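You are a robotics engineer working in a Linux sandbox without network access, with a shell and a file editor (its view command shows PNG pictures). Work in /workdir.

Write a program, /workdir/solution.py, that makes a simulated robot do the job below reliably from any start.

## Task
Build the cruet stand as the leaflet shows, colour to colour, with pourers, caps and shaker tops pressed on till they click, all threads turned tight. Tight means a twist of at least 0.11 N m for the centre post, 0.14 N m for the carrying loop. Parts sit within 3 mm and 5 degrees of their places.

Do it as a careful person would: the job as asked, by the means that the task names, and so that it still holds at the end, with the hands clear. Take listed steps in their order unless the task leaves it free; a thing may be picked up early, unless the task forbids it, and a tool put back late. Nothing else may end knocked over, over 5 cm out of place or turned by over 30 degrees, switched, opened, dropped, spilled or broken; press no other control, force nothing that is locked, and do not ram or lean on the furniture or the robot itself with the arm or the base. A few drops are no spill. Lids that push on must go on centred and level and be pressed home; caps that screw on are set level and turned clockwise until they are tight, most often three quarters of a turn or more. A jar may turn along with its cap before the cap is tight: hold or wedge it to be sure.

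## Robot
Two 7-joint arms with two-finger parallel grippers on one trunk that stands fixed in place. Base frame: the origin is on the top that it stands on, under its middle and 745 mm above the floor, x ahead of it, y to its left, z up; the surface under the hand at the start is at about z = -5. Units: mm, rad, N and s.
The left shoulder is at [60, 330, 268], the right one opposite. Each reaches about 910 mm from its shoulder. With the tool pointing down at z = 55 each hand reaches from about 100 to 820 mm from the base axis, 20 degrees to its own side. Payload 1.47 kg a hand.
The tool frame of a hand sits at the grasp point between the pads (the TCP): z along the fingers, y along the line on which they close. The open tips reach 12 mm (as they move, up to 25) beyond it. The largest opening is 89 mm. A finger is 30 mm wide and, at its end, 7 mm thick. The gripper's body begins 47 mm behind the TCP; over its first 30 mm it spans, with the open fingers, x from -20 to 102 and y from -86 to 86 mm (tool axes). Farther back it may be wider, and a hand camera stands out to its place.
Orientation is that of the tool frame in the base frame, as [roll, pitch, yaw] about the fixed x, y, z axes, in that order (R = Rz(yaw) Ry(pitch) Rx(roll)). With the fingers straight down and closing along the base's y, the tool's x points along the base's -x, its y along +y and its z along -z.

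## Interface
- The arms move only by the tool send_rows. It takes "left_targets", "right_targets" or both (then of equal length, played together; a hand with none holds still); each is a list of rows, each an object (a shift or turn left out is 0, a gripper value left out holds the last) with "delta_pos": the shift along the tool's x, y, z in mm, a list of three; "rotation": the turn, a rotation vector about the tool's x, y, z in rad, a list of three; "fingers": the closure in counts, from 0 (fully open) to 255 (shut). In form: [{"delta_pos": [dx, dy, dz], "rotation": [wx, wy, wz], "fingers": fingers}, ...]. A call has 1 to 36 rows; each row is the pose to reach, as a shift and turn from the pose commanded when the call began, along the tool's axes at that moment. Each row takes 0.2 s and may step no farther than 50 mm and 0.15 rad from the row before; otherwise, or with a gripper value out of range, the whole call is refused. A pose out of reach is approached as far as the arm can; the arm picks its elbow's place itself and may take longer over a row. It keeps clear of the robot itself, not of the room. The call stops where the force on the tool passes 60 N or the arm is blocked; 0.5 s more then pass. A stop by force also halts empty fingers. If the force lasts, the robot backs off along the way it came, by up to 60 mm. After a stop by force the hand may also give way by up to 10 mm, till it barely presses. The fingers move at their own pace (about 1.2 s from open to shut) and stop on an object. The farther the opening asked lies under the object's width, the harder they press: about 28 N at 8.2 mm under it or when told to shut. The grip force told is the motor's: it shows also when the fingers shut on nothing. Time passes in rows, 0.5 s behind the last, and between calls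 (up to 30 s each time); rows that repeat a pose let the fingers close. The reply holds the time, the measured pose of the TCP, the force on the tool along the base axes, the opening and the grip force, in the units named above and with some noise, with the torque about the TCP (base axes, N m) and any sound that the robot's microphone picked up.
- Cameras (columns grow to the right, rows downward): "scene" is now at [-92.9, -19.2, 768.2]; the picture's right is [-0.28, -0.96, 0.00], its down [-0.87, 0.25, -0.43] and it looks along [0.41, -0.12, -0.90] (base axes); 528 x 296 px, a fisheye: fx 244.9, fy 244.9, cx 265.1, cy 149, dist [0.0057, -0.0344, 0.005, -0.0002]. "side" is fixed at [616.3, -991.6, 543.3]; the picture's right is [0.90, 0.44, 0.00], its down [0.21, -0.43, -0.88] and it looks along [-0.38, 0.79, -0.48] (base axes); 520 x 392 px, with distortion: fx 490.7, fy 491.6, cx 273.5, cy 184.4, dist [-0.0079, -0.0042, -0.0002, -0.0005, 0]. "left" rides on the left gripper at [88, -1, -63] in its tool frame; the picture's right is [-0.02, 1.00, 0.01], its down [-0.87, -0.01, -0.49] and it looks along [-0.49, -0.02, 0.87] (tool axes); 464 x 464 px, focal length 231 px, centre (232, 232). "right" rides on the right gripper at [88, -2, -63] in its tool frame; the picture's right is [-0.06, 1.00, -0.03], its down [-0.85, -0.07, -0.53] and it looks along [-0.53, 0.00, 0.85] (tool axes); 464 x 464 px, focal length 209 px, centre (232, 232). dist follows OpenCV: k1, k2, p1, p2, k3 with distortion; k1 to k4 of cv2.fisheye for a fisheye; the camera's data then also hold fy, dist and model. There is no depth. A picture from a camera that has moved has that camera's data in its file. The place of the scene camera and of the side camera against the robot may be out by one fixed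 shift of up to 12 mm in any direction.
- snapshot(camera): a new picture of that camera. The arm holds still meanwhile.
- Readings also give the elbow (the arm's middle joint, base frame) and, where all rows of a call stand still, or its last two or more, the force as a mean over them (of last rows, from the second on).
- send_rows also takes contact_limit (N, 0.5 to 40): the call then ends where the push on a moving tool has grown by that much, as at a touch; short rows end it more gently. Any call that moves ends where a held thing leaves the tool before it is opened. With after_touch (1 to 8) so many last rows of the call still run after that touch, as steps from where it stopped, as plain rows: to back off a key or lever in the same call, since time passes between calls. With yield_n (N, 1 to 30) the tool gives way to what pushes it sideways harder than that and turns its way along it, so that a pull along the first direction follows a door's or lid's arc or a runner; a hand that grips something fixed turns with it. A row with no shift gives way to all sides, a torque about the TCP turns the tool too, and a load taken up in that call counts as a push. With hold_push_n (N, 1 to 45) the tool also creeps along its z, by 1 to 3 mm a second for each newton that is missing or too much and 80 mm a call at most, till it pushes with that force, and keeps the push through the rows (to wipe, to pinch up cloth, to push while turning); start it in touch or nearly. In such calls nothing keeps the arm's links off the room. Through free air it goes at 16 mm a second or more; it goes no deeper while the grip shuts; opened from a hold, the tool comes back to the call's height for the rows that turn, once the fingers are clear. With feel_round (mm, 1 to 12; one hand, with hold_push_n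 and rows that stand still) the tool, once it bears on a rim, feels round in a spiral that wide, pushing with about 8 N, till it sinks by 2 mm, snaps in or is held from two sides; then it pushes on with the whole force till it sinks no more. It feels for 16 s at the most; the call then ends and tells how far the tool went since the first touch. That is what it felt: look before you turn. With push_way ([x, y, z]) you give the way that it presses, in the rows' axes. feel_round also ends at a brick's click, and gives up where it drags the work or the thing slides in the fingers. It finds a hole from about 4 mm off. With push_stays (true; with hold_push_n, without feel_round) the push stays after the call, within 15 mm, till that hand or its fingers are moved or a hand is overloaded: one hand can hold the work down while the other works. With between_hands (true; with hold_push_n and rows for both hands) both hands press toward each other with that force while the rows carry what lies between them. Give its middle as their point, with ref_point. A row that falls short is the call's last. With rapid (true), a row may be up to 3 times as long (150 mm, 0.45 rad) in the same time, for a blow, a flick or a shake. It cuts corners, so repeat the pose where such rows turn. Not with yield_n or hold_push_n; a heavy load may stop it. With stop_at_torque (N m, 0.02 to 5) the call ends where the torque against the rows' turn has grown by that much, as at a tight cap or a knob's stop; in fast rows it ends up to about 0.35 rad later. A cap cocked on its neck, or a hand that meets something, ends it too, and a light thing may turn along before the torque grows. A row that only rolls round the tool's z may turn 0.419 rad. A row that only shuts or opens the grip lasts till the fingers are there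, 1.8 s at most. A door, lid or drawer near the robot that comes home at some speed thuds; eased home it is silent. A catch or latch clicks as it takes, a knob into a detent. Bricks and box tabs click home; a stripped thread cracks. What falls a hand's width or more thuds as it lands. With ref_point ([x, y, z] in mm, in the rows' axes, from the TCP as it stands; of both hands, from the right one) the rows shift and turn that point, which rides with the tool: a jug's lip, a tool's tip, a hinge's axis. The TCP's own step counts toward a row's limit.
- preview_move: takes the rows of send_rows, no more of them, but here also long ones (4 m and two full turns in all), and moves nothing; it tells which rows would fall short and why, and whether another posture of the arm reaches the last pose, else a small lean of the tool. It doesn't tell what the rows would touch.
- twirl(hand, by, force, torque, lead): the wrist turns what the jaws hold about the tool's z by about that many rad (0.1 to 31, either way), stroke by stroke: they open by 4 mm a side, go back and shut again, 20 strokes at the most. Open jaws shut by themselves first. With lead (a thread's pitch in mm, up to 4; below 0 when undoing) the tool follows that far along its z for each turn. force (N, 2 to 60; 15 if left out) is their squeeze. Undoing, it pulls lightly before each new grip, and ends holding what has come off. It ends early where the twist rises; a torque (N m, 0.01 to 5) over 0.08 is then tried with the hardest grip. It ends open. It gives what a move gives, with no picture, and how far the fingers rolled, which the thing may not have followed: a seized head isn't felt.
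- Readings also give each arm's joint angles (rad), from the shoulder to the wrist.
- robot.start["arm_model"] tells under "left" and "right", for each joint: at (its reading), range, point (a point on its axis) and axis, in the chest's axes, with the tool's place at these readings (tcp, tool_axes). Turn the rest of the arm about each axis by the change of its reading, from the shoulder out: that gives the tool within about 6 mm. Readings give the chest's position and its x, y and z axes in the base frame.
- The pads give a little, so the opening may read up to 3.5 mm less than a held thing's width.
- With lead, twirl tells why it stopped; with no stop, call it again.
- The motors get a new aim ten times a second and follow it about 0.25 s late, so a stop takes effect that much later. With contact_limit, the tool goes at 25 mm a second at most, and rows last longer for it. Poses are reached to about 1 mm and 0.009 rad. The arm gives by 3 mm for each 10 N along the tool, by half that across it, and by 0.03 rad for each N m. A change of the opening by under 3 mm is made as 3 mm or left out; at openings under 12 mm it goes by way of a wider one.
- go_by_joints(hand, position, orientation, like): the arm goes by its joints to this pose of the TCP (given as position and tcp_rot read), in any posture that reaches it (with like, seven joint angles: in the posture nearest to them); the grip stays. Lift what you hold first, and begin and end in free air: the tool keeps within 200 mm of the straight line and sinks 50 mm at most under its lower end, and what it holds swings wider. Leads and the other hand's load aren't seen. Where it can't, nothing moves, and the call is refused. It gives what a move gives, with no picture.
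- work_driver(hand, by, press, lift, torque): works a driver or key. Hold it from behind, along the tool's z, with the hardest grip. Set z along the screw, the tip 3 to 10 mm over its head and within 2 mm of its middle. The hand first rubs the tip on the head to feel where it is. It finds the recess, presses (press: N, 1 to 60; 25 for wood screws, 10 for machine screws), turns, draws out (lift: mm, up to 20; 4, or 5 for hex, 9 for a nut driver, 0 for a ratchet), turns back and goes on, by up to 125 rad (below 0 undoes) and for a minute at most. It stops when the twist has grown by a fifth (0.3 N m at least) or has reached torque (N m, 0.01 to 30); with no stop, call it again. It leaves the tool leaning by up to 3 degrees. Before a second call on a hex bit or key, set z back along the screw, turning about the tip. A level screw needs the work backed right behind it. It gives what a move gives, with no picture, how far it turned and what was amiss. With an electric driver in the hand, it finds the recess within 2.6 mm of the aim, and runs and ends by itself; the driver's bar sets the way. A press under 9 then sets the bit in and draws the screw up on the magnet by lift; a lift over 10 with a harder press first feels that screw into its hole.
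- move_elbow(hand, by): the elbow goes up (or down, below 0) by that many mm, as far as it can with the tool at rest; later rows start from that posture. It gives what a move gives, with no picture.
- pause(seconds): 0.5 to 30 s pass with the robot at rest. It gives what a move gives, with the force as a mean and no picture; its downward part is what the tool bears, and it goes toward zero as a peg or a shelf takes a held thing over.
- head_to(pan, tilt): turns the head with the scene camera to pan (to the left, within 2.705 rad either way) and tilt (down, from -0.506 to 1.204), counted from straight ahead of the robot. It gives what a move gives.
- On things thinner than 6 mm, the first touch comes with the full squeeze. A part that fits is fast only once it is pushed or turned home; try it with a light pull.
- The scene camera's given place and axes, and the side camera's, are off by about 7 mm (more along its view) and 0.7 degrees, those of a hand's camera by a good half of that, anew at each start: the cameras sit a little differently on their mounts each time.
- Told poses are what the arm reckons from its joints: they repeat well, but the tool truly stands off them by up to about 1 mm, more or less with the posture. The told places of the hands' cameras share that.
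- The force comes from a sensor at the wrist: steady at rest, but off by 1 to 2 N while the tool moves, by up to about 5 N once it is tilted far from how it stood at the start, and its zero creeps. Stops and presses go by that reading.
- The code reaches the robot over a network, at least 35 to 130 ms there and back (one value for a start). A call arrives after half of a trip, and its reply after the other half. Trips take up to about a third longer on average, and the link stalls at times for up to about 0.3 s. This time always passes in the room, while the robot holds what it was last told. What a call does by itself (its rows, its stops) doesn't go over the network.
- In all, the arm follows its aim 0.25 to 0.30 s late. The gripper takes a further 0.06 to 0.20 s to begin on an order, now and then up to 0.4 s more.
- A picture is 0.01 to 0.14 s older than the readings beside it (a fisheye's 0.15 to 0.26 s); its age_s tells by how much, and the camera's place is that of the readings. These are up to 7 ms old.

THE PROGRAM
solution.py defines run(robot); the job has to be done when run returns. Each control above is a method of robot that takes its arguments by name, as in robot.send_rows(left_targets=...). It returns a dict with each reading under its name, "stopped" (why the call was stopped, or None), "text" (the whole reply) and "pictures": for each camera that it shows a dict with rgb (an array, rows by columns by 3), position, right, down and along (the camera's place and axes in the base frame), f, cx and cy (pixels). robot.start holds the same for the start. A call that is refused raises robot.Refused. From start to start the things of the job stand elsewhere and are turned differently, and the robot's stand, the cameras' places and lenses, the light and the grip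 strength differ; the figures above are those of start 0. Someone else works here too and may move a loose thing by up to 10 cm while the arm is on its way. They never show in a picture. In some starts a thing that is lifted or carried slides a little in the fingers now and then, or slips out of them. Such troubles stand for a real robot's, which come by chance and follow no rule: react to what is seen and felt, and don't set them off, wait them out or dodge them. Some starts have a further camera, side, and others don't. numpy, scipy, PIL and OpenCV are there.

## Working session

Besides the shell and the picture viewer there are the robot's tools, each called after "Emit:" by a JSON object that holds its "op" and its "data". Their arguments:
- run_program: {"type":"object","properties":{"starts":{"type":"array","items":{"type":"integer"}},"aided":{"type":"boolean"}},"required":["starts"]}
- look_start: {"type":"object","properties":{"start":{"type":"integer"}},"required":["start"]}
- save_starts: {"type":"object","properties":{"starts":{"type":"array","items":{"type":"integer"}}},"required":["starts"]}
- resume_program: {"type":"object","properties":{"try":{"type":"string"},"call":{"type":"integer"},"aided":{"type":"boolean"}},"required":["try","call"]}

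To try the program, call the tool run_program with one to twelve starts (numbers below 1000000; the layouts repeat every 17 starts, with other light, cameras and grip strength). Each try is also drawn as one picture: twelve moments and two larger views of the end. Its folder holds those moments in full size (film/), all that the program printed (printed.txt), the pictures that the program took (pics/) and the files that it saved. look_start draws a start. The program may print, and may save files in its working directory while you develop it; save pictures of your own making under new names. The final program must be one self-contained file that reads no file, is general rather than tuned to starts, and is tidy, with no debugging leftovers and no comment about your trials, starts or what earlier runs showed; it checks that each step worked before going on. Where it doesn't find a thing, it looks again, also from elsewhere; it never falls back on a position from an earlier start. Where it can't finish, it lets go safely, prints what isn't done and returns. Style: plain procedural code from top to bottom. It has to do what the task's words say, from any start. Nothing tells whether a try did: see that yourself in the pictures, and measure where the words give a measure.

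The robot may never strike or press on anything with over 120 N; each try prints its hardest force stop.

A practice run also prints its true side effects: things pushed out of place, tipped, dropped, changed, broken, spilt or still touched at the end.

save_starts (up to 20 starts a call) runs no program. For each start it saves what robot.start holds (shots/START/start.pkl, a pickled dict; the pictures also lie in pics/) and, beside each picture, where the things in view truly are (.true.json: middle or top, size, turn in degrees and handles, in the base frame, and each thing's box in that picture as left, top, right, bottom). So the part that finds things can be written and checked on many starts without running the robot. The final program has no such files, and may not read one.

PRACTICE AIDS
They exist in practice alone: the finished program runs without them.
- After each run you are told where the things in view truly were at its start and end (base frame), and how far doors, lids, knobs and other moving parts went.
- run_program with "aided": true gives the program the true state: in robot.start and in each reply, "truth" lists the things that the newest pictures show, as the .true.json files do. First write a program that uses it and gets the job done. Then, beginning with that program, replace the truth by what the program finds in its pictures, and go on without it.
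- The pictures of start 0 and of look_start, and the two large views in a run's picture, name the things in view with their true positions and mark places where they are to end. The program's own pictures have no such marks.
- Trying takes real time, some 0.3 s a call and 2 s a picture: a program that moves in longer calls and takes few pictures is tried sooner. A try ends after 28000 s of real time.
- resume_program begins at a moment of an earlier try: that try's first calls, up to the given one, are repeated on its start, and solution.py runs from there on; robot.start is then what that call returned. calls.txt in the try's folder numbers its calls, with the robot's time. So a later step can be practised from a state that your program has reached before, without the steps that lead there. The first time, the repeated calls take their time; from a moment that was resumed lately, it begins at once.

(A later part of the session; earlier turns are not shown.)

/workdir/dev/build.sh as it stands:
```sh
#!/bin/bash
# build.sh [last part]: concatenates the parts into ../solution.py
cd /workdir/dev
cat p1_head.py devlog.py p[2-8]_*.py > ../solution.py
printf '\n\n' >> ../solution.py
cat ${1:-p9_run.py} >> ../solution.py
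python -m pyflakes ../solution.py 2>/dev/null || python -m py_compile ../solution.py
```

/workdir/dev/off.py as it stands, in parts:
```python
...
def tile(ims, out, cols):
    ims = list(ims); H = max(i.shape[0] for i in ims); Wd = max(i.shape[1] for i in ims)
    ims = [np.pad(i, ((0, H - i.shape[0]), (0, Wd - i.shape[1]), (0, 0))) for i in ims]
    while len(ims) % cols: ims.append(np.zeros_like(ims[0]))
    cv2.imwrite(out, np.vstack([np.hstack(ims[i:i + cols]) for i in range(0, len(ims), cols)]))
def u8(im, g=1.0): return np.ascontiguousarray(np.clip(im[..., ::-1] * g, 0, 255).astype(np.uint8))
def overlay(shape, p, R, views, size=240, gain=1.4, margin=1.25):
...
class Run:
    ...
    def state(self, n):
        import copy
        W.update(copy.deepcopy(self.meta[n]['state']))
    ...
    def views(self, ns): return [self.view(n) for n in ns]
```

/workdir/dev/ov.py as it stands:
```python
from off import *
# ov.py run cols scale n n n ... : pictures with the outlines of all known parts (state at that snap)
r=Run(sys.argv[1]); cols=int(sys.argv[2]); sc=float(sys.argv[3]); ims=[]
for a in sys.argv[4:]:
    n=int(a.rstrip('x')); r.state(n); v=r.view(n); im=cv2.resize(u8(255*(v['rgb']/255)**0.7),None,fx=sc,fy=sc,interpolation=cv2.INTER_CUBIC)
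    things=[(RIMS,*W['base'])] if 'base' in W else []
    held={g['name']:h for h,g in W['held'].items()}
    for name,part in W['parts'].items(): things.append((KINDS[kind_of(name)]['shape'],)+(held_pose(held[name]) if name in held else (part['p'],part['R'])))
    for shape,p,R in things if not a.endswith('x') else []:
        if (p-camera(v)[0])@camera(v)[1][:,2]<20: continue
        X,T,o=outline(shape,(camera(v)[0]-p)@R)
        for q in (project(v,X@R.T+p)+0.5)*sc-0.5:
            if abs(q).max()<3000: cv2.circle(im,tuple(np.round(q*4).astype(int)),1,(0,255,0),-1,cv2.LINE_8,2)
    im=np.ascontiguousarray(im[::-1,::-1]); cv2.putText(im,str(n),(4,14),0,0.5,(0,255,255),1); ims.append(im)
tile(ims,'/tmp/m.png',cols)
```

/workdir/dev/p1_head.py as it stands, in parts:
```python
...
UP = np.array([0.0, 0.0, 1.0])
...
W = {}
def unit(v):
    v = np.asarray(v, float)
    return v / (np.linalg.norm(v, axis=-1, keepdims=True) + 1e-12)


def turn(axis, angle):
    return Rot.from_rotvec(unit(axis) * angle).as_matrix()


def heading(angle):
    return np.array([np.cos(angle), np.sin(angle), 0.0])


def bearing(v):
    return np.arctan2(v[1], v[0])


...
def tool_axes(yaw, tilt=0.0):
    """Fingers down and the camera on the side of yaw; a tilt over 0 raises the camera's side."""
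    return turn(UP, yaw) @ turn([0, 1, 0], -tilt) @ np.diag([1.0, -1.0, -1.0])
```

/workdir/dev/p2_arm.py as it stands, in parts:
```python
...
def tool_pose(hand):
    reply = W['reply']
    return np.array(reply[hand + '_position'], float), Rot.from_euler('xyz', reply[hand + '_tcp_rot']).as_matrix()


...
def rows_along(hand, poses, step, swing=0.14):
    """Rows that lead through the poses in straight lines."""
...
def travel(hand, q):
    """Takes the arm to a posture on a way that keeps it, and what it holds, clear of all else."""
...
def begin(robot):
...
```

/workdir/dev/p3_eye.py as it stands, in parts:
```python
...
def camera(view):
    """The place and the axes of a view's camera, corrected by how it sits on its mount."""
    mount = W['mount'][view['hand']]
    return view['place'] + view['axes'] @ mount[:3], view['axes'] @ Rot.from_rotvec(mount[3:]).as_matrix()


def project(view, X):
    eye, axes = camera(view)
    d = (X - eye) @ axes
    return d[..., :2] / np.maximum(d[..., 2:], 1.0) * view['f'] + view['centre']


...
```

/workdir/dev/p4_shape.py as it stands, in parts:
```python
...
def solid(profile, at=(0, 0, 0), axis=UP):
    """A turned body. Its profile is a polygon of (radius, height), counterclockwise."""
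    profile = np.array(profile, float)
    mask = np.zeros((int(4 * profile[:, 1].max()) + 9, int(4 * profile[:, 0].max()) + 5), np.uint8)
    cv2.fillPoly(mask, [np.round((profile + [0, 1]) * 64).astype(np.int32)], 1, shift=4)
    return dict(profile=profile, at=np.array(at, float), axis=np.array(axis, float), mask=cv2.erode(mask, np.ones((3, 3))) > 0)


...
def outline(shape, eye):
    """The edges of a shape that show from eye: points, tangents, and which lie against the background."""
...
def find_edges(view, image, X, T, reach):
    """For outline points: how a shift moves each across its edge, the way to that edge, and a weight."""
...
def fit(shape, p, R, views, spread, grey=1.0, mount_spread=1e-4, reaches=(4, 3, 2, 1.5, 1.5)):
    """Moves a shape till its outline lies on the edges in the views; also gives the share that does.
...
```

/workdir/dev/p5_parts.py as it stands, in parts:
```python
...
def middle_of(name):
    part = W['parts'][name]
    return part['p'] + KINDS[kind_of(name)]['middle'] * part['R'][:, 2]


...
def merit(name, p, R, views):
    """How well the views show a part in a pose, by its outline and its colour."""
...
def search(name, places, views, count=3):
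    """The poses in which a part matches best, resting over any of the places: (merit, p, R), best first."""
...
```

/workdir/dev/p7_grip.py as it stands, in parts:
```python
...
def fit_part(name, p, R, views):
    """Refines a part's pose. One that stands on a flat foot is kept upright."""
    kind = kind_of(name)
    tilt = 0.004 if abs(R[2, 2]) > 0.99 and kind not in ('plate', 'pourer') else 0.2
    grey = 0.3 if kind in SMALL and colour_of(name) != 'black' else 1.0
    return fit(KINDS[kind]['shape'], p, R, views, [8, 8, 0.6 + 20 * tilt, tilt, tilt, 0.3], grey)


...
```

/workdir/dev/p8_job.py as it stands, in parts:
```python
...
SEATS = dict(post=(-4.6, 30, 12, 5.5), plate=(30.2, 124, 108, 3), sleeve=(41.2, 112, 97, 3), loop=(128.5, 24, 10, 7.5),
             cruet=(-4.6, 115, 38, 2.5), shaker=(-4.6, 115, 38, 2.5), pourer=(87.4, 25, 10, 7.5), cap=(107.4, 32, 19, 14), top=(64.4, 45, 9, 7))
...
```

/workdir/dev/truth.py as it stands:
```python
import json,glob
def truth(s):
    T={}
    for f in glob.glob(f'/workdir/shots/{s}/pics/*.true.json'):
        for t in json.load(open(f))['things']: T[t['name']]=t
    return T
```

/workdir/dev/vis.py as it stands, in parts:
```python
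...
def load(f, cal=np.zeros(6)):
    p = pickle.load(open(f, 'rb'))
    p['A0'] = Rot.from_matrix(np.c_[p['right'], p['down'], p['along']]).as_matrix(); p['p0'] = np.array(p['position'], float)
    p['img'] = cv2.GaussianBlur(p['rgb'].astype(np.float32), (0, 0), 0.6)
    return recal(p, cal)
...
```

```bash
cd /workdir; dev/lg runs/019_start0 | sed -n '12,22p' | cut -c1-260; dev/lg runs/019_start0 | grep -A22 "poke 0 0 3.17" | cut -c1-150;  grep -v "   \. \|snap\|  end" runs/019_start0/log.txt | cut -c1-170 | sed -n '75,200p' | grep -v "poke [^0]\|poke 0 [^0]"; cd dev; python ov.py 019_start0 3 1.2 3 29x 30x 31 32 33
```

```text
966 grip red cap ('left', -35, 0, 5.7, 6.7, 7.5) [-0.34 0.06 -0.03 2.76 0.31 1.28 -2.71]
968 . left [145.9 196.4 155.1] e [0.4 0.45 0.4] F [0.2 0. 0.] T [0.02 0.03 0.01] w 30.8 0.0
971 . left [178.4 306.6 54.9] e [-0.12 0.24 0.1] F [-0.4 0. 0.3] T [0.05 -0.06 0.04] w 30.8 0.1
971 snap 3 left
971 still there red cap 0.61
972 . left [175. 303.7 52.6] e [17.97 16.86 17.35] F [-0.6 0.2 0.4] T [0.03 -0.09 0.06] w 30.8 0.2 left hand out of reach, approached as far as the arm can: row 2 (row 2: the arm would meet the robot's body; short by 4.0 mm and 0.0 rad)
973 . left [179. 305.7 54.5] e [0.48 -0.66 -0.3] F [-0.5 0.1 0.3] T [0.04 -0.06 0.05] w 30.8 0.0
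973 == red cap 1
973 grip red cap ('left', -35, 0, 5.7, 6.0, 7.6) [-0.34 0.06 -0.03 2.76 0.31 1.28 -2.71]
975 . left [181.2 308.3 54.2] e [2.68 1.94 -0.6] F [3.7 4.8 -2.] T [-0.11 -0.08 -0.3] w 89.6 0.2
976 . left [215.5 400.2 125.8] e [-0.16 -0.12 0.97] F [0. 0.3 -0.2] T [-0.04 0. 0.02] w 88.7 0.0
1099 poke 0 0 3.17 [0. 0. 0.]
1099 . left [232.9 -184.8 115.7] e [0. -0.1 1.9] F [-0.1 1.6 3.7] T [0.07 0.08 -0.01] w 41.9 26.7
1100 . left [233. -184.8 115.4] e [0.1 -0.1 3.6] F [-0.1 1.9 6.7] T [0.07 0.13 -0.03] w 41.9 26.5
1101 . left [233.5 -184.8 114.8] e [0.6 -0.1 5.] F [0.4 3.3 8.4] T [0.17 -0.03 -0.01] w 41.9 27.8 heard: snap
1102 . left [233.4 -184.6 114.7] e [0.5 0.1 4.9] F [0.5 0.3 -0.1] T [-0.04 0.06 -0.02] w 50.8 0.0
1104 . left [222.3 -178.5 142.1] e [-0.3 0.56 -5.43] F [0.1 0.3 -0.1] T [-0.03 0.01 -0.01] w 50.8 0.1
1105 . left [222.5 -178.6 142.2] e [0.2 -0.1 0.1] F [0.1 0. 0.] T [0.02 0.02 0.] w 88.7 0.1
1107 . left [182.4 -153.8 569.5] e [-0.42 0.16 0.87] F [-0.5 0.3 -0.2] T [-0.02 -0.06 0.02] w 88.7 0.0
1109 . left [229.2 -185.1 193.2] e [-0.14 -0.1 1.01] F [0.2 0.2 -0.2] T [-0.03 0.02 -0.01] w 88.7 0.1
1109 snap 27 left
1111 . left [219.6 -121. 520.7] e [0.67 -0.19 0.84] F [0.5 0.5 0.1] T [-0.02 0.05 -0.05] w 88.7 0.1
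1113 . left [335.1 -10.6 217.5] e [-0.13 0.1 1.] F [-0.3 0.2 0.] T [0.01 -0.02 0.04] w 88.7 0.1
1115 . left [295. -81. 158.] e [0.44 0.14 -0.33] F [0.1 0.4 0.2] T [0. 0. 0.01] w 88.7 0.1
1115 snap 28 left
1115 plate 0.58 [0.39 0.2 29.99] -2.75
1115 INSPECT green top 0.66 [-0.36 -0.41 2.62] 0.15 [27, 28]
1115 RESULT green top True
1115 == yellow cap 0
1115 grip yellow cap ('right', 90, 0, 7.4, 13.5, 16.2) [-0.88 -0.01 0.58 2.69 -2.9 -0.69 1.97]
1119 . left [340.3 330.1 449.8] e [0.22 0.01 -0.2] F [0.5 0.4 0.1] T [-0.04 0.08 0.] w 88.7 0.1
1122 . right [216.3 -309.1 127.2] e [-0.26 -0.7 -0.43] F [0.7 0. 0.2] T [0.01 0.11 -0.04] w 88.7 0.1
1122 snap 29 right
1125 . right [134.3 -434.8 102.5] e [-0.22 -0.83 -0.58] F [0. -0.6 0.4] T [0.02 0.04 0.02] w 88.7 0.0
[1194.8 412] grip yellow cap ('right', -60, 0, 1.1, 3.2, 4.8) [ 1.12  0.45  0.13  1.96 -0.61  1.07  2.41]
[1206.3 427] == yellow cap 1
[1206.3 427] grip yellow cap ('right', -60, 0, 0.8, 2.3, 4.7) [ 1.12  0.45  0.13  1.96 -0.6   1.07  2.41]
[1216.3 435] measured yellow cap 0.59 0.64 0.41 [330.88  61.56  13.72] [-0.73  0.68 -0.12] [ 0.11 -1.26 -1.87] [34, 35]
[1216.3 436] grip yellow cap ('right', -60, 0, 2.0, 3.6, 5.1) [ 1.17  0.51  0.14  1.91 -0.69  1.17  2.47]
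[1221.8 440] still there yellow cap 0.63
[1225.3 443] in hand yellow cap [ 2.72  0.29 -0.24] [ -0.03 -10.06   0.05] 0.49 0.03 0.26
[1232.4 454] in hand yellow cap [-0.4  -0.26  3.14] [  0.04 -10.42  -0.07] 0.65 0.11 0.76
[1235.6 460] poke 0 0 20.33 [0. 0. 0.]
[1283.2 543] grip yellow cap ('right', -60, 0, 1.1, 3.2, 4.8) [ 1.12  0.45  0.13  1.96 -0.61  1.07  2.41]
[1294.7 556] == yellow cap 2
[1294.7 557] grip yellow cap ('right', -60, 0, 1.1, 2.6, 4.8) [ 1.12  0.45  0.13  1.96 -0.6   1.07  2.41]
[1304.7 564] measured yellow cap 0.63 0.63 0.41 [329.81  62.87  13.38] [-0.71  0.7  -0.09] [-0.68  0.48 -1.35] [39, 40]
[1304.7 565] grip yellow cap ('right', -60, 0, 2.0, 3.4, 5.0) [ 1.16  0.5   0.13  1.91 -0.66  1.15  2.46]
[1310.0 568] still there yellow cap 0.64
[1313.5 571] in hand yellow cap [ 1.66  0.21 -0.3 ] [-0.02 -9.99  0.04] 0.44 0.13 0.2
[1320.4 580] in hand yellow cap [-1.08 -0.2   2.83] [ -0.06 -10.17   0.11] 0.63 0.28 0.79
[1323.7 585] poke 0 0 19.48 [0. 0. 0.]
[1371.8 662] grip yellow cap ('right', -60, 0, 1.1, 3.2, 4.8) [ 1.12  0.45  0.13  1.96 -0.61  1.07  2.41]
[1383.9 674] == yellow cap 3
[1383.9 675] grip yellow cap ('right', -60, 0, 1.1, 2.6, 4.8) [ 1.12  0.46  0.13  1.96 -0.61  1.07  2.41]
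[1393.9 682] measured yellow cap 0.59 0.61 0.36 [330.44  63.3   13.34] [-0.72  0.69 -0.08] [-0.5   0.62 -0.95] [44, 45]
[1393.9 682] grip yellow cap ('right', -60, 0, 1.4, 2.8, 4.5) [ 1.15  0.49  0.13  1.92 -0.66  1.14  2.45]
[1399.2 686] still there yellow cap 0.62
[1403.5 689] in hand yellow cap [1.82 0.2  0.06] [-0.03 -9.88  0.06] 0.44 0.1 0.19
[1411.8 700] in hand yellow cap [-1.02  0.15  2.88] [ -0.12 -10.05   0.21] 0.62 0.13 0.32
[1415.1 705] poke 0 0 19.81 [0. 0. 0.]
[1463.0 792] grip yellow cap ('right', -60, 0, 1.1, 3.2, 4.8) [ 1.12  0.45  0.13  1.96 -0.61  1.07  2.41]
[1474.2 806] == yellow cap 4
[1474.2 806] grip yellow cap ('right', -60, 0, 1.1, 2.6, 4.8) [ 1.12  0.45  0.13  1.96 -0.61  1.07  2.41]
[1483.9 814] measured yellow cap 0.63 0.64 0.41 [330.01  62.01  13.49] [-0.71  0.69 -0.11] [-0.37 -0.3  -1.12] [49, 50]
[1483.9 814] grip yellow cap ('right', -60, 0, 2.0, 3.6, 5.1) [ 1.16  0.51  0.14  1.9  -0.68  1.17  2.47]
[1489.2 818] still there yellow cap 0.61
[1492.5 821] in hand yellow cap [ 1.94  0.16 -0.24] [ -0.06 -10.28   0.1 ] 0.5 0.16 0.26
[1500.2 833] in hand yellow cap [-0.83 -0.12  2.58] [ -0.1  -10.53   0.18] 0.63 0.13 0.82
[1503.5 839] poke 0 0 19.71 [0. 0. 0.]
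[1551.4 935] grip yellow cap ('right', -60, 0, 1.1, 3.2, 4.8) [ 1.12  0.45  0.13  1.96 -0.61  1.07  2.41]
[1562.7 951] == yellow cap 5
[1562.7 952] grip yellow cap ('right', -60, 0, 1.1, 2.6, 4.8) [ 1.12  0.45  0.13  1.96 -0.61  1.07  2.41]
[1572.4 960] measured yellow cap 0.6 0.66 0.41 [329.51  63.07  13.6 ] [-0.72  0.69 -0.1 ] [-1.31  0.69 -0.85] [54, 55]
[1572.4 960] grip yellow cap ('right', -60, 0, 2.0, 3.6, 5.1) [ 1.16  0.51  0.13  1.9  -0.67  1.17  2.47]
[1578.9 966] still there yellow cap 0.63
[1582.4 969] in hand yellow cap [ 1.64  0.34 -0.43] [  0.03 -10.33  -0.06] 0.46 0.2 0.24
[1589.3 980] in hand yellow cap [-0.72  0.01  2.42] [ -0.07 -10.74   0.11] 0.65 0.14 0.32
[1592.5 986] poke 0 0 19.85 [0. 0. 0.]
[1640.3 1079] grip yellow cap ('right', -60, 0, 1.1, 3.2, 4.8) [ 1.12  0.45  0.13  1.96 -0.61  1.07  2.41]
[1652.0 1095] == yellow cap 6
[1652.0 1096] grip yellow cap ('right', -60, 0, 1.1, 2.6, 4.8) [ 1.12  0.45  0.13  1.96 -0.61  1.07  2.41]
[1661.9 1104] measured yellow cap 0.6 0.68 0.42 [314.44  77.61  11.93] [ 0.72 -0.69  0.07] [ 0.84 -0.63 -1.04] [59, 60]
[1661.9 1105] grip yellow cap ('right', -35, 0, 0.9, 2.6, 2.8) [ 0.28  0.51  0.3   2.08  0.86  1.04 -2.45]
[1670.5 1111] still there yellow cap 0.75
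[1674.2 1116] in hand yellow cap [-1.27 -0.26  1.15] [ 0.09 -0.32 -0.06] 0.41 0.6 0.58
[1680.8 1127] in hand yellow cap [-0.94  0.07  0.84] [-0.11  0.7   0.07] 0.39 0.66 0.65
[1685.3 1138] poke 0 0 1.18 [0. 0. 0.]
[1699.1 1160] plate 0.46 [ 0.9  -0.89 30.21] -3.02
[1699.1 1160] INSPECT yellow cap 0.55 [ 0.52 -1.38 -0.04] 0.04 [64, 65]
[1699.1 1160] RESULT yellow cap True
[1699.1 1160] == orange top 0
[1699.1 1161] grip orange top ('right', -20, 0, 2.9, 3.1, 3.8) [-0.09  0.01 -0.2   2.53 -0.01  0.96 -0.02]
[1705.2 1166] measured orange top 0.66 0.7 0.41 [ 334.94 -412.75    4.82] [ 0. -0.  1.] [0.62 1.13 1.1 ] [66, 67]
[1705.2 1167] grip orange top ('right', -20, 0, 1.8, 2.0, 3.1) [-0.46 -0.13 -0.05  2.71  0.41  0.8   0.7 ]
[1708.2 1169] still there orange top 0.52
[1712.3 1173] in hand orange top [ 1.49  0.2  -1.79] [ 0.02 -3.45 -0.01] 0.33 0.3 0.53
[1719.2 1183] in hand orange top [ 1.14  0.04 -1.33] [-0.3  -4.56  0.11] 0.51 0.32 0.58
[1723.5 1191] poke 0 0 2.75 [0. 0. 0.]
[1731.6 1199] plate 0.41 [ 0.03 -0.6  30.21] -2.94
```

View /tmp/m.png

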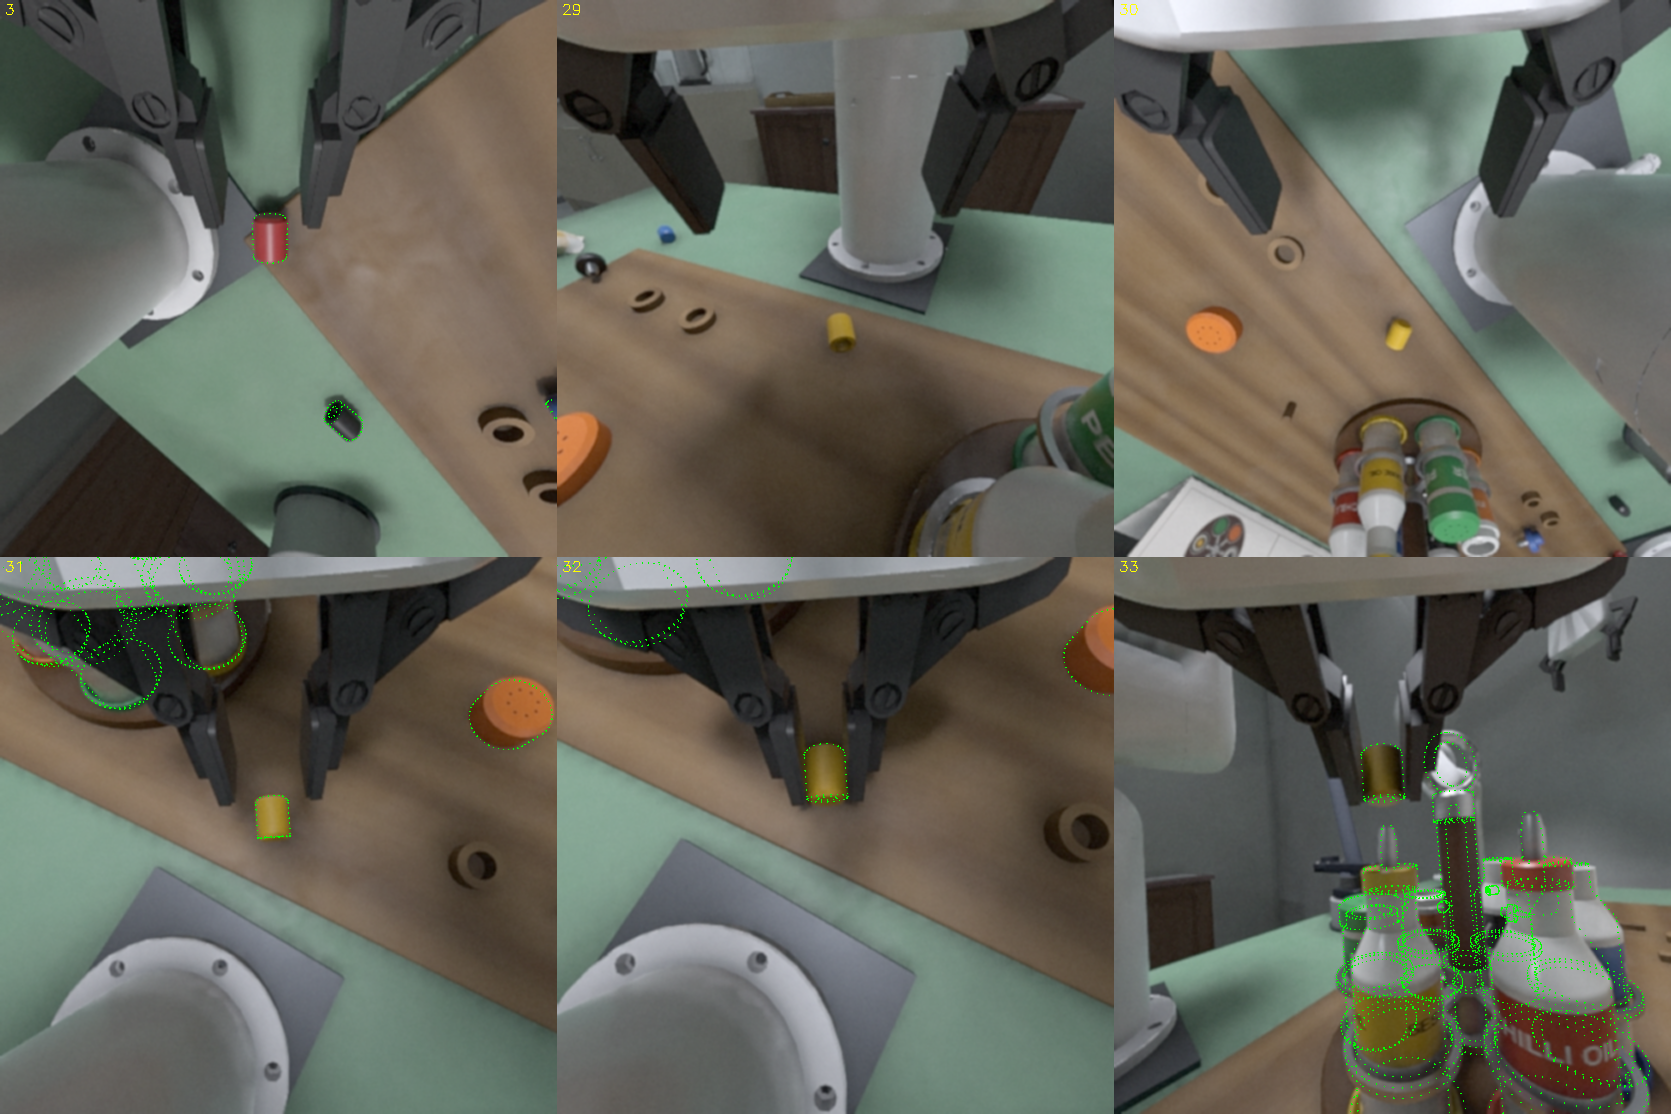

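```bash
cd /workdir/dev
cat > c1.py <<'EOF'
from off import *
r=Run('019_start0'); ims=[]
for name,ns,st in (('red cap',[1,2],3),('yellow cap',[29,30],31),('yellow cap',[34,35],36),('yellow cap',[59,60],61)):
    r.state(st); vs=r.views(ns+[st]); P=W['parts'][name]
    for v in vs:
        c=project(v,middle_of(name)); s=6; M=np.array([[s,0,140-c[0]*s],[0,s,140-c[1]*s]])
        im=cv2.warpAffine(v['rgb'],M,(280,280),flags=cv2.INTER_CUBIC); ims.append(u8(im[::-1,::-1],230/np.percentile(im,99)))
    for p,R in ((P['p'],P['R']),(P['p']+23*P['R'][:,2],P['R']*[1,-1,-1])):
        p,R,sh=fit_part(name,p,R,vs[:2]); print(name,p,R[:,2],round(sh,2),merit(name,p,R,vs[:2]).round(2))
tile(ims,'/tmp/m.png',6)
EOF
python c1.py
```

```text
red cap [137.36 267.73  12.23] [0.61 0.79 0.01] 0.38 0.6
red cap [149.89 284.69  10.73] [-0.55 -0.81  0.18] 0.33 0.6
yellow cap [ 190.36 -320.42   10.58] [0.83 0.53 0.17] 0.47 0.65
yellow cap [ 208.37 -308.95   15.33] [-0.82 -0.53 -0.2 ] 0.44 0.58
yellow cap [330.9   61.59  13.8 ] [-0.73  0.67 -0.13] 0.41 0.64
yellow cap [315.67  75.89  11.57] [ 0.72 -0.69  0.07] 0.42 0.66
yellow cap [314.43  77.6   11.92] [ 0.72 -0.69  0.07] 0.42 0.68
yellow cap [329.59  63.1   13.73] [-0.72  0.68 -0.1 ] 0.41 0.64
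```

View /tmp/m.png

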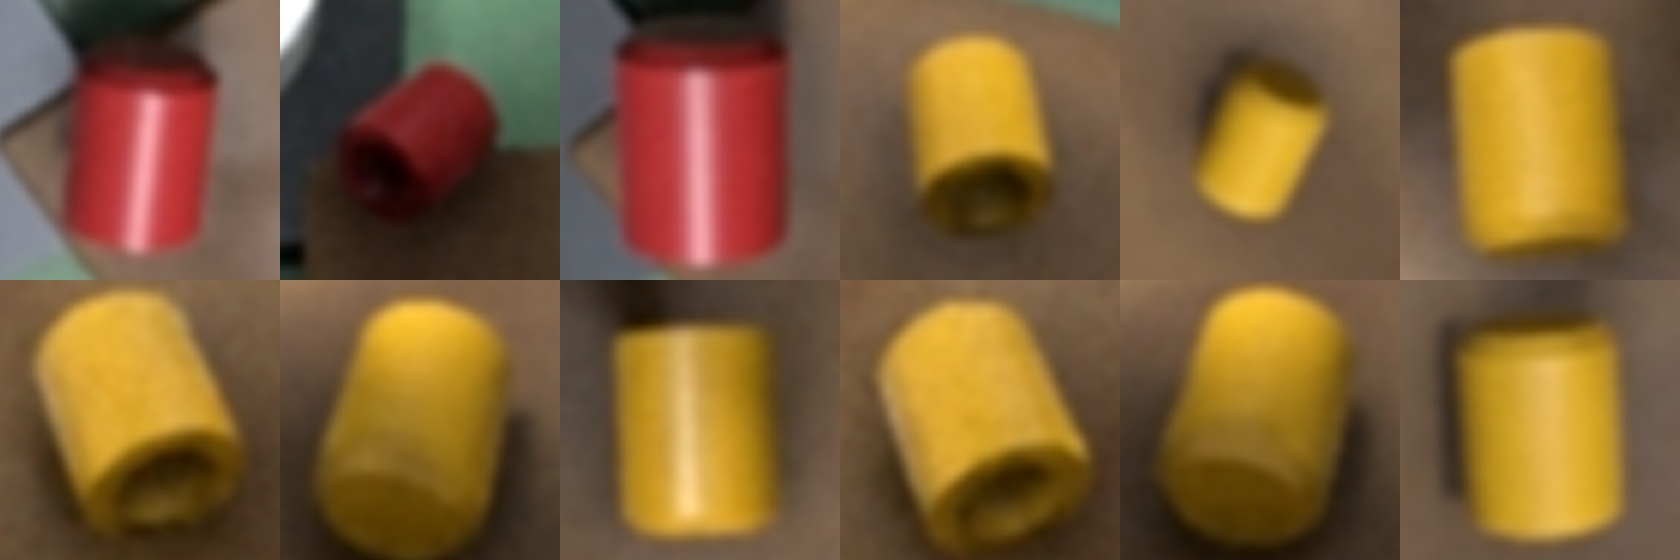

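```bash
cd /workdir/dev; cat > c2.py <<'EOF'
from off import *
import collections
r=Run('019_start0'); data=[]
for name,st,flip in (('red cap',3,0),('red cap',6,0),('yellow cap',31,1),('yellow cap',36,1),('yellow cap',41,1),('yellow cap',61,0)):
    r.state(st); vs=r.views([st-2,st-1,st]); P=W['parts'][name]; p,R=P['p'],P['R']
    if flip: p,R=p+23*R[:,2],R*[1,-1,-1]
    data.append((name,p,R,vs))
    t=[t for t in (r.meta[st]['truth'] or []) if t['name']=='red spout cap'] if isinstance(r.meta[st]['truth'],list) else r.meta[st]['truth']
    if st==3: print(str(t)[:600])
def trial(prof,show=0):
    shape=[solid(prof)]; acc=collections.defaultdict(list); ims=[]
    for name,p,R,vs in data:
        p,R,sh=fit(shape,p,R,vs,[8,8,4,.2,.2,.3],0.3); print((p+11.5*R[:,2]),R[:,2],round(sh,2),end=' | ')
        ims+=overlay(shape,p,R,vs,gain=1.8)
        for v in vs:
            X,T,o=outline(shape,(camera(v)[0]-p)@R); im=v['rgb']-0.7*v['rgb'].mean(2,keepdims=True)
            sh,way,w=find_edges(v,im,X@R.T+p,T@R.T,2); sh=sh@R
            for x,s_,wy,ww in zip(X,sh,way,w):
                rr=np.hypot(*x[:2]); acc[(round(rr,1),round(x[2]))].append((s_[:2]@x[:2]/rr*ww,s_[2]*ww,wy*ww))
    print()
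    for k in sorted(acc):
        a=np.array(acc[k]); print(k[0],k[1],len(a),np.linalg.solve(a[:,:2].T@a[:,:2]+0.5*np.eye(2),a[:,:2].T@a[:,2]),end=' ; ')
    print()
    if show: tile(ims[:3]+ims[6:12]+ims[15:],'/tmp/m.png',6)
trial([(0, 19), (4.5, 19), (4.5, 0), (9.5, 0), (9.5, 21), (7.5, 23), (0, 23)])
trial([(0, 19), (4, 19), (4,2.5), (6.5, 0), (9.3, 0), (9.3, 21), (7.7, 23), (0, 23)],1)
EOF
python c2.py
```

```text
[{'name': 'red spout cap', 'centre': [145.0, 277.0, 12.0], 'size': [19.0, 19.0, 23.0], 'yaw': 143.0, 'tilt': 90, 'foot_top_z': [1.0, 24.0]}]
[144.41 275.99  13.04] [ 0.52  0.82 -0.22] 0.36 | [144.51 276.55  12.5 ] [ 0.57  0.82 -0.11] 0.37 | [ 199.04 -314.87   13.12] [-0.83 -0.53 -0.18] 0.46 | [323.89  67.92  12.36] [ 0.72 -0.69  0.1 ] 0.45 | [323.    69.39  12.46] [ 0.71 -0.7   0.08] 0.46 | [322.57  69.65  12.54] [ 0.72 -0.7   0.05] 0.45 | 
4.5 0 54 [0.83 0.16] ; 4.5 2 4 [0.06 0.  ] ; 7.5 23 85 [ 0.03 -0.27] ; 8.5 22 30 [-0.08 -0.08] ; 9.5 0 230 [-0.32 -0.03] ; 9.5 2 36 [-0.35  0.  ] ; 9.5 5 36 [-0.24  0.  ] ; 9.5 8 36 [-0.27  0.  ] ; 9.5 11 36 [-0.25  0.  ] ; 9.5 14 36 [-0.21  0.  ] ; 9.5 17 36 [-0.22  0.  ] ; 9.5 20 36 [-0.18 -0.  ] ; 9.5 21 66 [-0.12  0.13] ; 
[144.36 275.98  13.08] [ 0.53  0.82 -0.22] 0.4 | [144.58 276.53  12.68] [ 0.58  0.81 -0.1 ] 0.43 | [ 198.99 -314.83   13.04] [-0.83 -0.55 -0.1 ] 0.52 | [323.71  67.98  12.44] [ 0.72 -0.69  0.06] 0.45 | [322.9   69.36  12.55] [ 0.71 -0.7   0.07] 0.46 | [322.5   69.66  12.71] [ 0.72 -0.7   0.03] 0.47 | 
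4.0 3 16 [ 0.34 -0.25] ; 4.0 4 6 [ 0.11 -0.  ] ; 5.2 1 10 [0.16 0.16] ; 6.5 0 16 [-0.01  0.52] ; 7.7 23 95 [ 0.15 -0.35] ; 8.5 22 34 [-0.04 -0.03] ; 9.3 0 204 [-0.32 -0.07] ; 9.3 2 36 [-0.23 -0.  ] ; 9.3 5 36 [-0.11 -0.  ] ; 9.3 8 36 [-0.13 -0.  ] ; 9.3 11 36 [-0.1 -0. ] ; 9.3 14 36 [-0.06  0.  ] ; 9.3 17 36 [-0.05  0.  ] ; 9.3 20 36 [-0.04 -0.  ] ; 9.3 21 54 [-0.16  0.37] ; 
```

View /tmp/m.png

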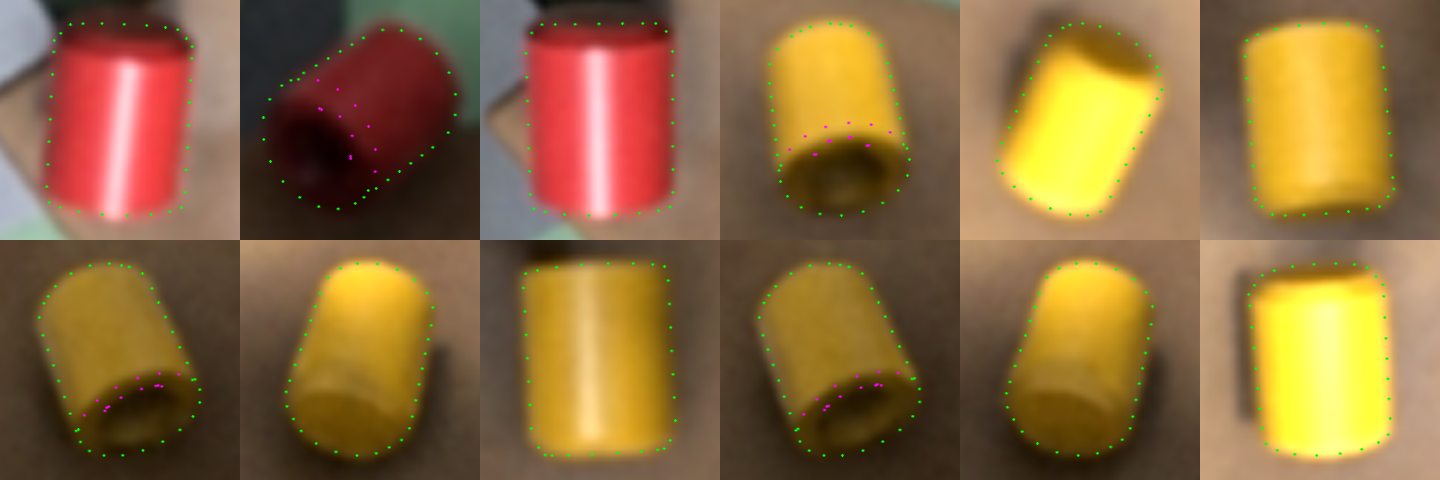

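```bash
cd /workdir/dev; cat > e12.py <<'EOF'
def run(robot):
    begin(robot); rng = np.random.default_rng(1); out = []
    for hand in ('left',):
        for roll in (-2, 0, 2):
            travel(hand, np.r_[W['park'][hand][:6], roll])
            yaw0 = bearing(tool_pose(hand)[1][:, 0])
            for k in range(110):
                c = W['arm'][hand]['point'][0] * [1, 1, 0] if k < 85 else np.zeros(3)
                d = heading(rng.uniform(-1.4, 1.4) if k < 85 else rng.uniform(0, 1.0)); z = rng.choice([5, 15, 30, 60, 110])
                R = tool_axes(yaw0 + rng.uniform(-1, 1), rng.uniform(-0.6, 1.1)) @ turn([1, 0, 0], rng.uniform(-.3, .3))
                if R[:, 2] @ d > 0.25: continue
                poses = [(c + 300 * d + 200 * UP, R), (c + 260 * d + z * UP, R)] + [(c + r * d + z * UP, R) for r in np.arange(200, 30, -5)]
                rows = rows_along(hand, poses, 1e4, 10)
                try: text = robot.preview_move(**{hand + '_targets': rows})['text']
                except robot.Refused as e: text = 'REF ' + str(e)
                out.append((hand, c, poses, text))
    _pickle.dump(out, open('prev.pkl', 'wb'))
EOF
./build.sh e12.py; python - <<'EOF'
import sys; sys.path.insert(0,'/workdir/dev')
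from truth import truth
import collections,os
c=collections.defaultdict(collections.Counter)
for s in list(range(35))+[37,51]:
    for n,t in truth(s).items(): c[n.split()[-1]][t.get('tilt',0)]+=1
for k in c: print(k,dict(c[k]))
EOF
```

```text
plate {0: 24, 3: 4, 5: 4, 4: 4}
sleeve {0: 36}
cruet {0: 138, 90: 6}
shaker {0: 72}
post {0: 36}
loop {104: 36}
pourer {90: 105, 87: 2, 86: 2, 101: 1, 116: 1}
cap {90: 94, 88: 9, 180: 2}
```

Emit:
{"op": "run_program", "data": {"starts": [0]}}

```text
start 0: the program ran to its end; ended at 26 s after 246 calls; force stops 0; side effects: none; picture: runs/020_start0/film.png
truly, at the start (base frame, mm): ring plate middle [413.0, 128.0, 17.0], turned -36.0 degrees; wooden sleeve middle [365.0, -325.0, 48.0], turned 89.0 degrees; soy cruet middle [495.0, -334.0, 54.0], turned -63.0 degrees; vinegar cruet middle [370.0, -596.0, 54.0], turned -5.0 degrees; chilli cruet middle [286.0, 279.0, 54.0], turned -12.0 degrees; sesame cruet middle [419.0, -445.0, 54.0], turned -16.0 degrees; pepper shaker middle [294.0, 144.0, 42.0], turned 29.0 degrees; spice shaker middle [519.0, -486.0, 42.0], turned 120.0 degrees; centre post middle [318.0, -8.0, 75.0], turned -154.0 degrees; carrying loop middle [470.0, -197.0, 12.0], turned -103.0 degrees; black pourer middle [236.0, -595.0, 16.0], turned -125.0 degrees; black spout cap middle [101.0, 128.0, 5.0], turned -81.0 degrees; blue pourer middle [240.0, 105.0, 16.0], turned 180.0 degrees; blue spout cap middle [144.0, -606.0, 4.0], turned 154.0 degrees; red pourer middle [271.0, -379.0, 16.0], turned 69.0 degrees; red spout cap middle [147.0, 275.0, 13.0], turned 70.0 degrees
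truly, at the end (base frame, mm): ring plate middle [413.0, 128.0, 17.0], turned -36.0 degrees; wooden sleeve middle [365.0, -325.0, 48.0], turned 89.0 degrees; soy cruet middle [495.0, -334.0, 54.0], turned -63.0 degrees; vinegar cruet middle [370.0, -596.0, 54.0], turned -5.0 degrees; chilli cruet middle [286.0, 279.0, 54.0], turned -12.0 degrees; sesame cruet middle [419.0, -445.0, 54.0], turned -16.0 degrees; pepper shaker middle [294.0, 144.0, 42.0], turned 29.0 degrees; spice shaker middle [519.0, -486.0, 42.0], turned 120.0 degrees; centre post middle [318.0, -8.0, 75.0], turned -154.0 degrees; carrying loop middle [470.0, -197.0, 12.0], turned -103.0 degrees; black pourer middle [236.0, -595.0, 16.0], turned -125.0 degrees; black spout cap middle [101.0, 128.0, 5.0], turned -81.0 degrees; blue pourer middle [240.0, 105.0, 16.0], turned 180.0 degrees; blue spout cap middle [144.0, -606.0, 4.0], turned 154.0 degrees; red pourer middle [271.0, -379.0, 16.0], turned 69.0 degrees; red spout cap middle [147.0, 275.0, 13.0], turned 70.0 degrees
```

```bash
cd /workdir/dev; cat > c3.py <<'EOF'
from off import *
import re,collections
D=pickle.load(open('../runs/020_start0/prev.pkl','rb')); print(len(D))
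for d in D[:2]+D[-2:]: print(d[3][:700].replace('\n',' / ')); print()
c=collections.Counter()
for d in D:
    m=re.search(r'row (\d+): ([^;]*)',d[3]); c[(d[1][0]>0, re.sub(r'[\d.]+','N',m[2]) if m else None)]+=1
print(c)
EOF
python c3.py
```

```text
243
left hand would fall short: row 23, 24, 25, 26, 27, 28, 29, 30, 31, 32, 33, 34, 35, 36 (row 23: the arm would meet the robot's body; short by 4.0 mm and 0.0 rad; no clear posture reaches the last pose from here)

left hand would fall short: row 13, 14, 15, 16, 17, 18, 19, 20, 21, 22, 23, 24, 25, 26, 27, 28, 29, 30, 31, 32, 33, 34, 35, 36 (row 13: joint 2, 4 at its end (1 is at the shoulder); short by 4.0 mm and 0.0 rad; no clear posture reaches the last pose from here)

left hand would fall short: row 18, 19, 20, 21, 22, 23, 24, 25, 26, 27, 28, 29, 30, 31, 32, 33, 34, 35, 36 (row 18: the arm would meet the robot's body; short by 4.0 mm and 0.0 rad; no clear posture reaches the last pose from here)

left hand would fall short: row 2, 23, 24, 25, 26, 27, 28, 29, 30, 31, 32, 33, 34, 35, 36 (row 2: the arm would meet the robot's body; short by 12.0 mm and 0.0 rad; no clear posture reaches the last pose from here)

Counter({(np.True_, "the arm would meet the robot's body"): 140, (np.False_, "the arm would meet the robot's body"): 44, (np.True_, 'joint N at its end (N is at the shoulder)'): 25, (np.True_, 'joint N, N at its end (N is at the shoulder)'): 22, (np.False_, 'joint N, N at its end (N is at the shoulder)'): 5, (np.False_, 'the arm would meet the other arm'): 4, (np.False_, None): 3})
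```

```bash
cd /workdir/dev; cat > c3.py <<'EOF'
from off import *
import re,collections
D=pickle.load(open('../runs/020_start0/prev.pkl','rb'))
for col in (1,0):
    S=[]
    for h,c,poses,t in D:
        m=re.search(r'\(row (\d+): ([^;]*); short by ([\d.]+)',t)
        if (c[0]>0)==col and m and 'body' in m[2] and int(m[1])>3:
            p,R=poses[int(m[1])-1]; d=unit((p-c)*[1,1,0]); S.append((p+d*(float(m[3])-1)-c,R))
    P=np.array([s[0] for s in S]); R=np.array([s[1] for s in S]); print(len(S))
    pts=np.array([[x,y,z] for x in range(-60,101,20) for y in (-60,-30,0,30,60) for z in range(-300,41,10)],float)
    X=np.einsum('nij,kj->nki',R,pts)+P[:,None]; d=np.hypot(X[...,0],X[...,1]); lo=np.sort(d,0)[1]; left=np.ones(len(S),bool)
    for _ in range(5):
        n=((d<lo+7)&left[:,None]).sum(0); k=n.argmax(); e=(d[:,k]<lo[k]+7)&left; print(pts[k],lo[k].round(),n[k],X[e,k,2].min().round(),X[e,k,2].max().round()); left&=~e
        if not left.any(): break
    print('axis',[(int(p[2]),int(l)) for p,l in zip(pts,lo) if p[0]==0 and p[1]==0 and p[2]%20==0])
    o=np.argsort(np.hypot(*P[:,:2].T))
    print([(int(np.hypot(*P[i,:2])),int(P[i,2]),round(float(R[i,:,2]@unit(P[i]*[1,1,0])),1),round(float(R[i,:,0]@unit(P[i]*[1,1,0])),1)) for i in o[::3]])
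EOF
python c3.py
```

```text
131
[  0.  30. -80.] 116.0 17 79.0 195.0
[  0. -60. -50.] 88.0 14 28.0 168.0
[ 80.   0. -70.] 84.0 12 104.0 210.0
[  80.    0. -200.] 120.0 8 189.0 321.0
[ -60.   60. -250.] 92.0 5 233.0 291.0
axis [(-300, 143), (-280, 142), (-260, 140), (-240, 138), (-220, 137), (-200, 135), (-180, 139), (-160, 138), (-140, 134), (-120, 130), (-100, 125), (-80, 115), (-60, 105), (-40, 96), (-20, 86), (0, 76), (20, 63), (40, 47)]
[(75, 15, -0.5, 0.8), (77, 15, -0.4, 0.9), (86, 60, -0.6, 0.8), (93, 60, -0.6, 0.8), (97, 110, -0.7, -0.6), (100, 60, -0.8, -0.5), (102, 30, -0.6, -0.7), (104, 5, -0.5, -0.5), (105, 60, -0.4, 0.8), (108, 110, -0.5, -0.4), (109, 5, -0.2, -0.4), (111, 110, -0.1, 0.7), (113, 5, -0.4, -0.7), (114, 110, -0.1, 0.6), (119, 60, -0.2, 0.7), (122, 15, -0.3, -0.8), (123, 110, -0.6, -0.8), (125, 30, -0.4, -0.5), (127, 110, -0.2, -0.4), (128, 60, -0.6, -0.2), (130, 30, -0.3, -0.2), (134, 5, -0.2, -0.4), (135, 30, -0.1, -0.4), (137, 110, -0.4, -0.9), (139, 60, -0.2, -0.3), (142, 60, -0.1, -0.1), (144, 30, -0.2, 0.2), (146, 110, 0.0, -0.4), (147, 15, -0.1, -0.5), (148, 5, -0.1, -0.6), (153, 30, -0.1, 0.8), (156, 30, -0.0, -0.0), (161, 30, -0.0, -0.2), (162, 15, 0.1, 0.0), (163, 5, -0.0, 0.8), (167, 15, -0.0, 1.0), (168, 30, 0.0, -0.2), (169, 110, 0.2, -0.0), (177, 15, 0.0, 0.5), (178, 5, 0.0, 1.0), (183, 5, 0.1, 1.0), (189, 15, 0.0, 0.8), (193, 60, 0.2, 0.2), (193, 60, 0.1, -0.4)]
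33
[  0.  30. -60.] 70.0 10 66.0 172.0
[-20. -60.   0.] 58.0 7 -4.0 69.0
[ 0. 60. 10.] 50.0 5 -7.0 12.0
[  40.  -30. -220.] 79.0 5 221.0 335.0
[ 20. -30. -40.] 67.0 3 46.0 105.0
axis [(-300, 56), (-280, 55), (-260, 57), (-240, 60), (-220, 60), (-200, 61), (-180, 61), (-160, 61), (-140, 62), (-120, 63), (-100, 63), (-80, 63), (-60, 63), (-40, 64), (-20, 58), (0, 45), (20, 33), (40, 20)]
[(42, 60, -0.6, -0.8), (62, 30, -0.2, 0.9), (72, 60, 0.1, 0.8), (79, 110, -0.2, -0.9), (87, 15, 0.1, -0.9), (92, 15, -0.5, -0.3), (95, 15, -0.3, -0.3), (102, 60, -0.1, -0.3), (110, 30, -0.1, -0.1), (121, 15, 0.0, 0.0), (143, 5, 0.2, 0.3)]
```

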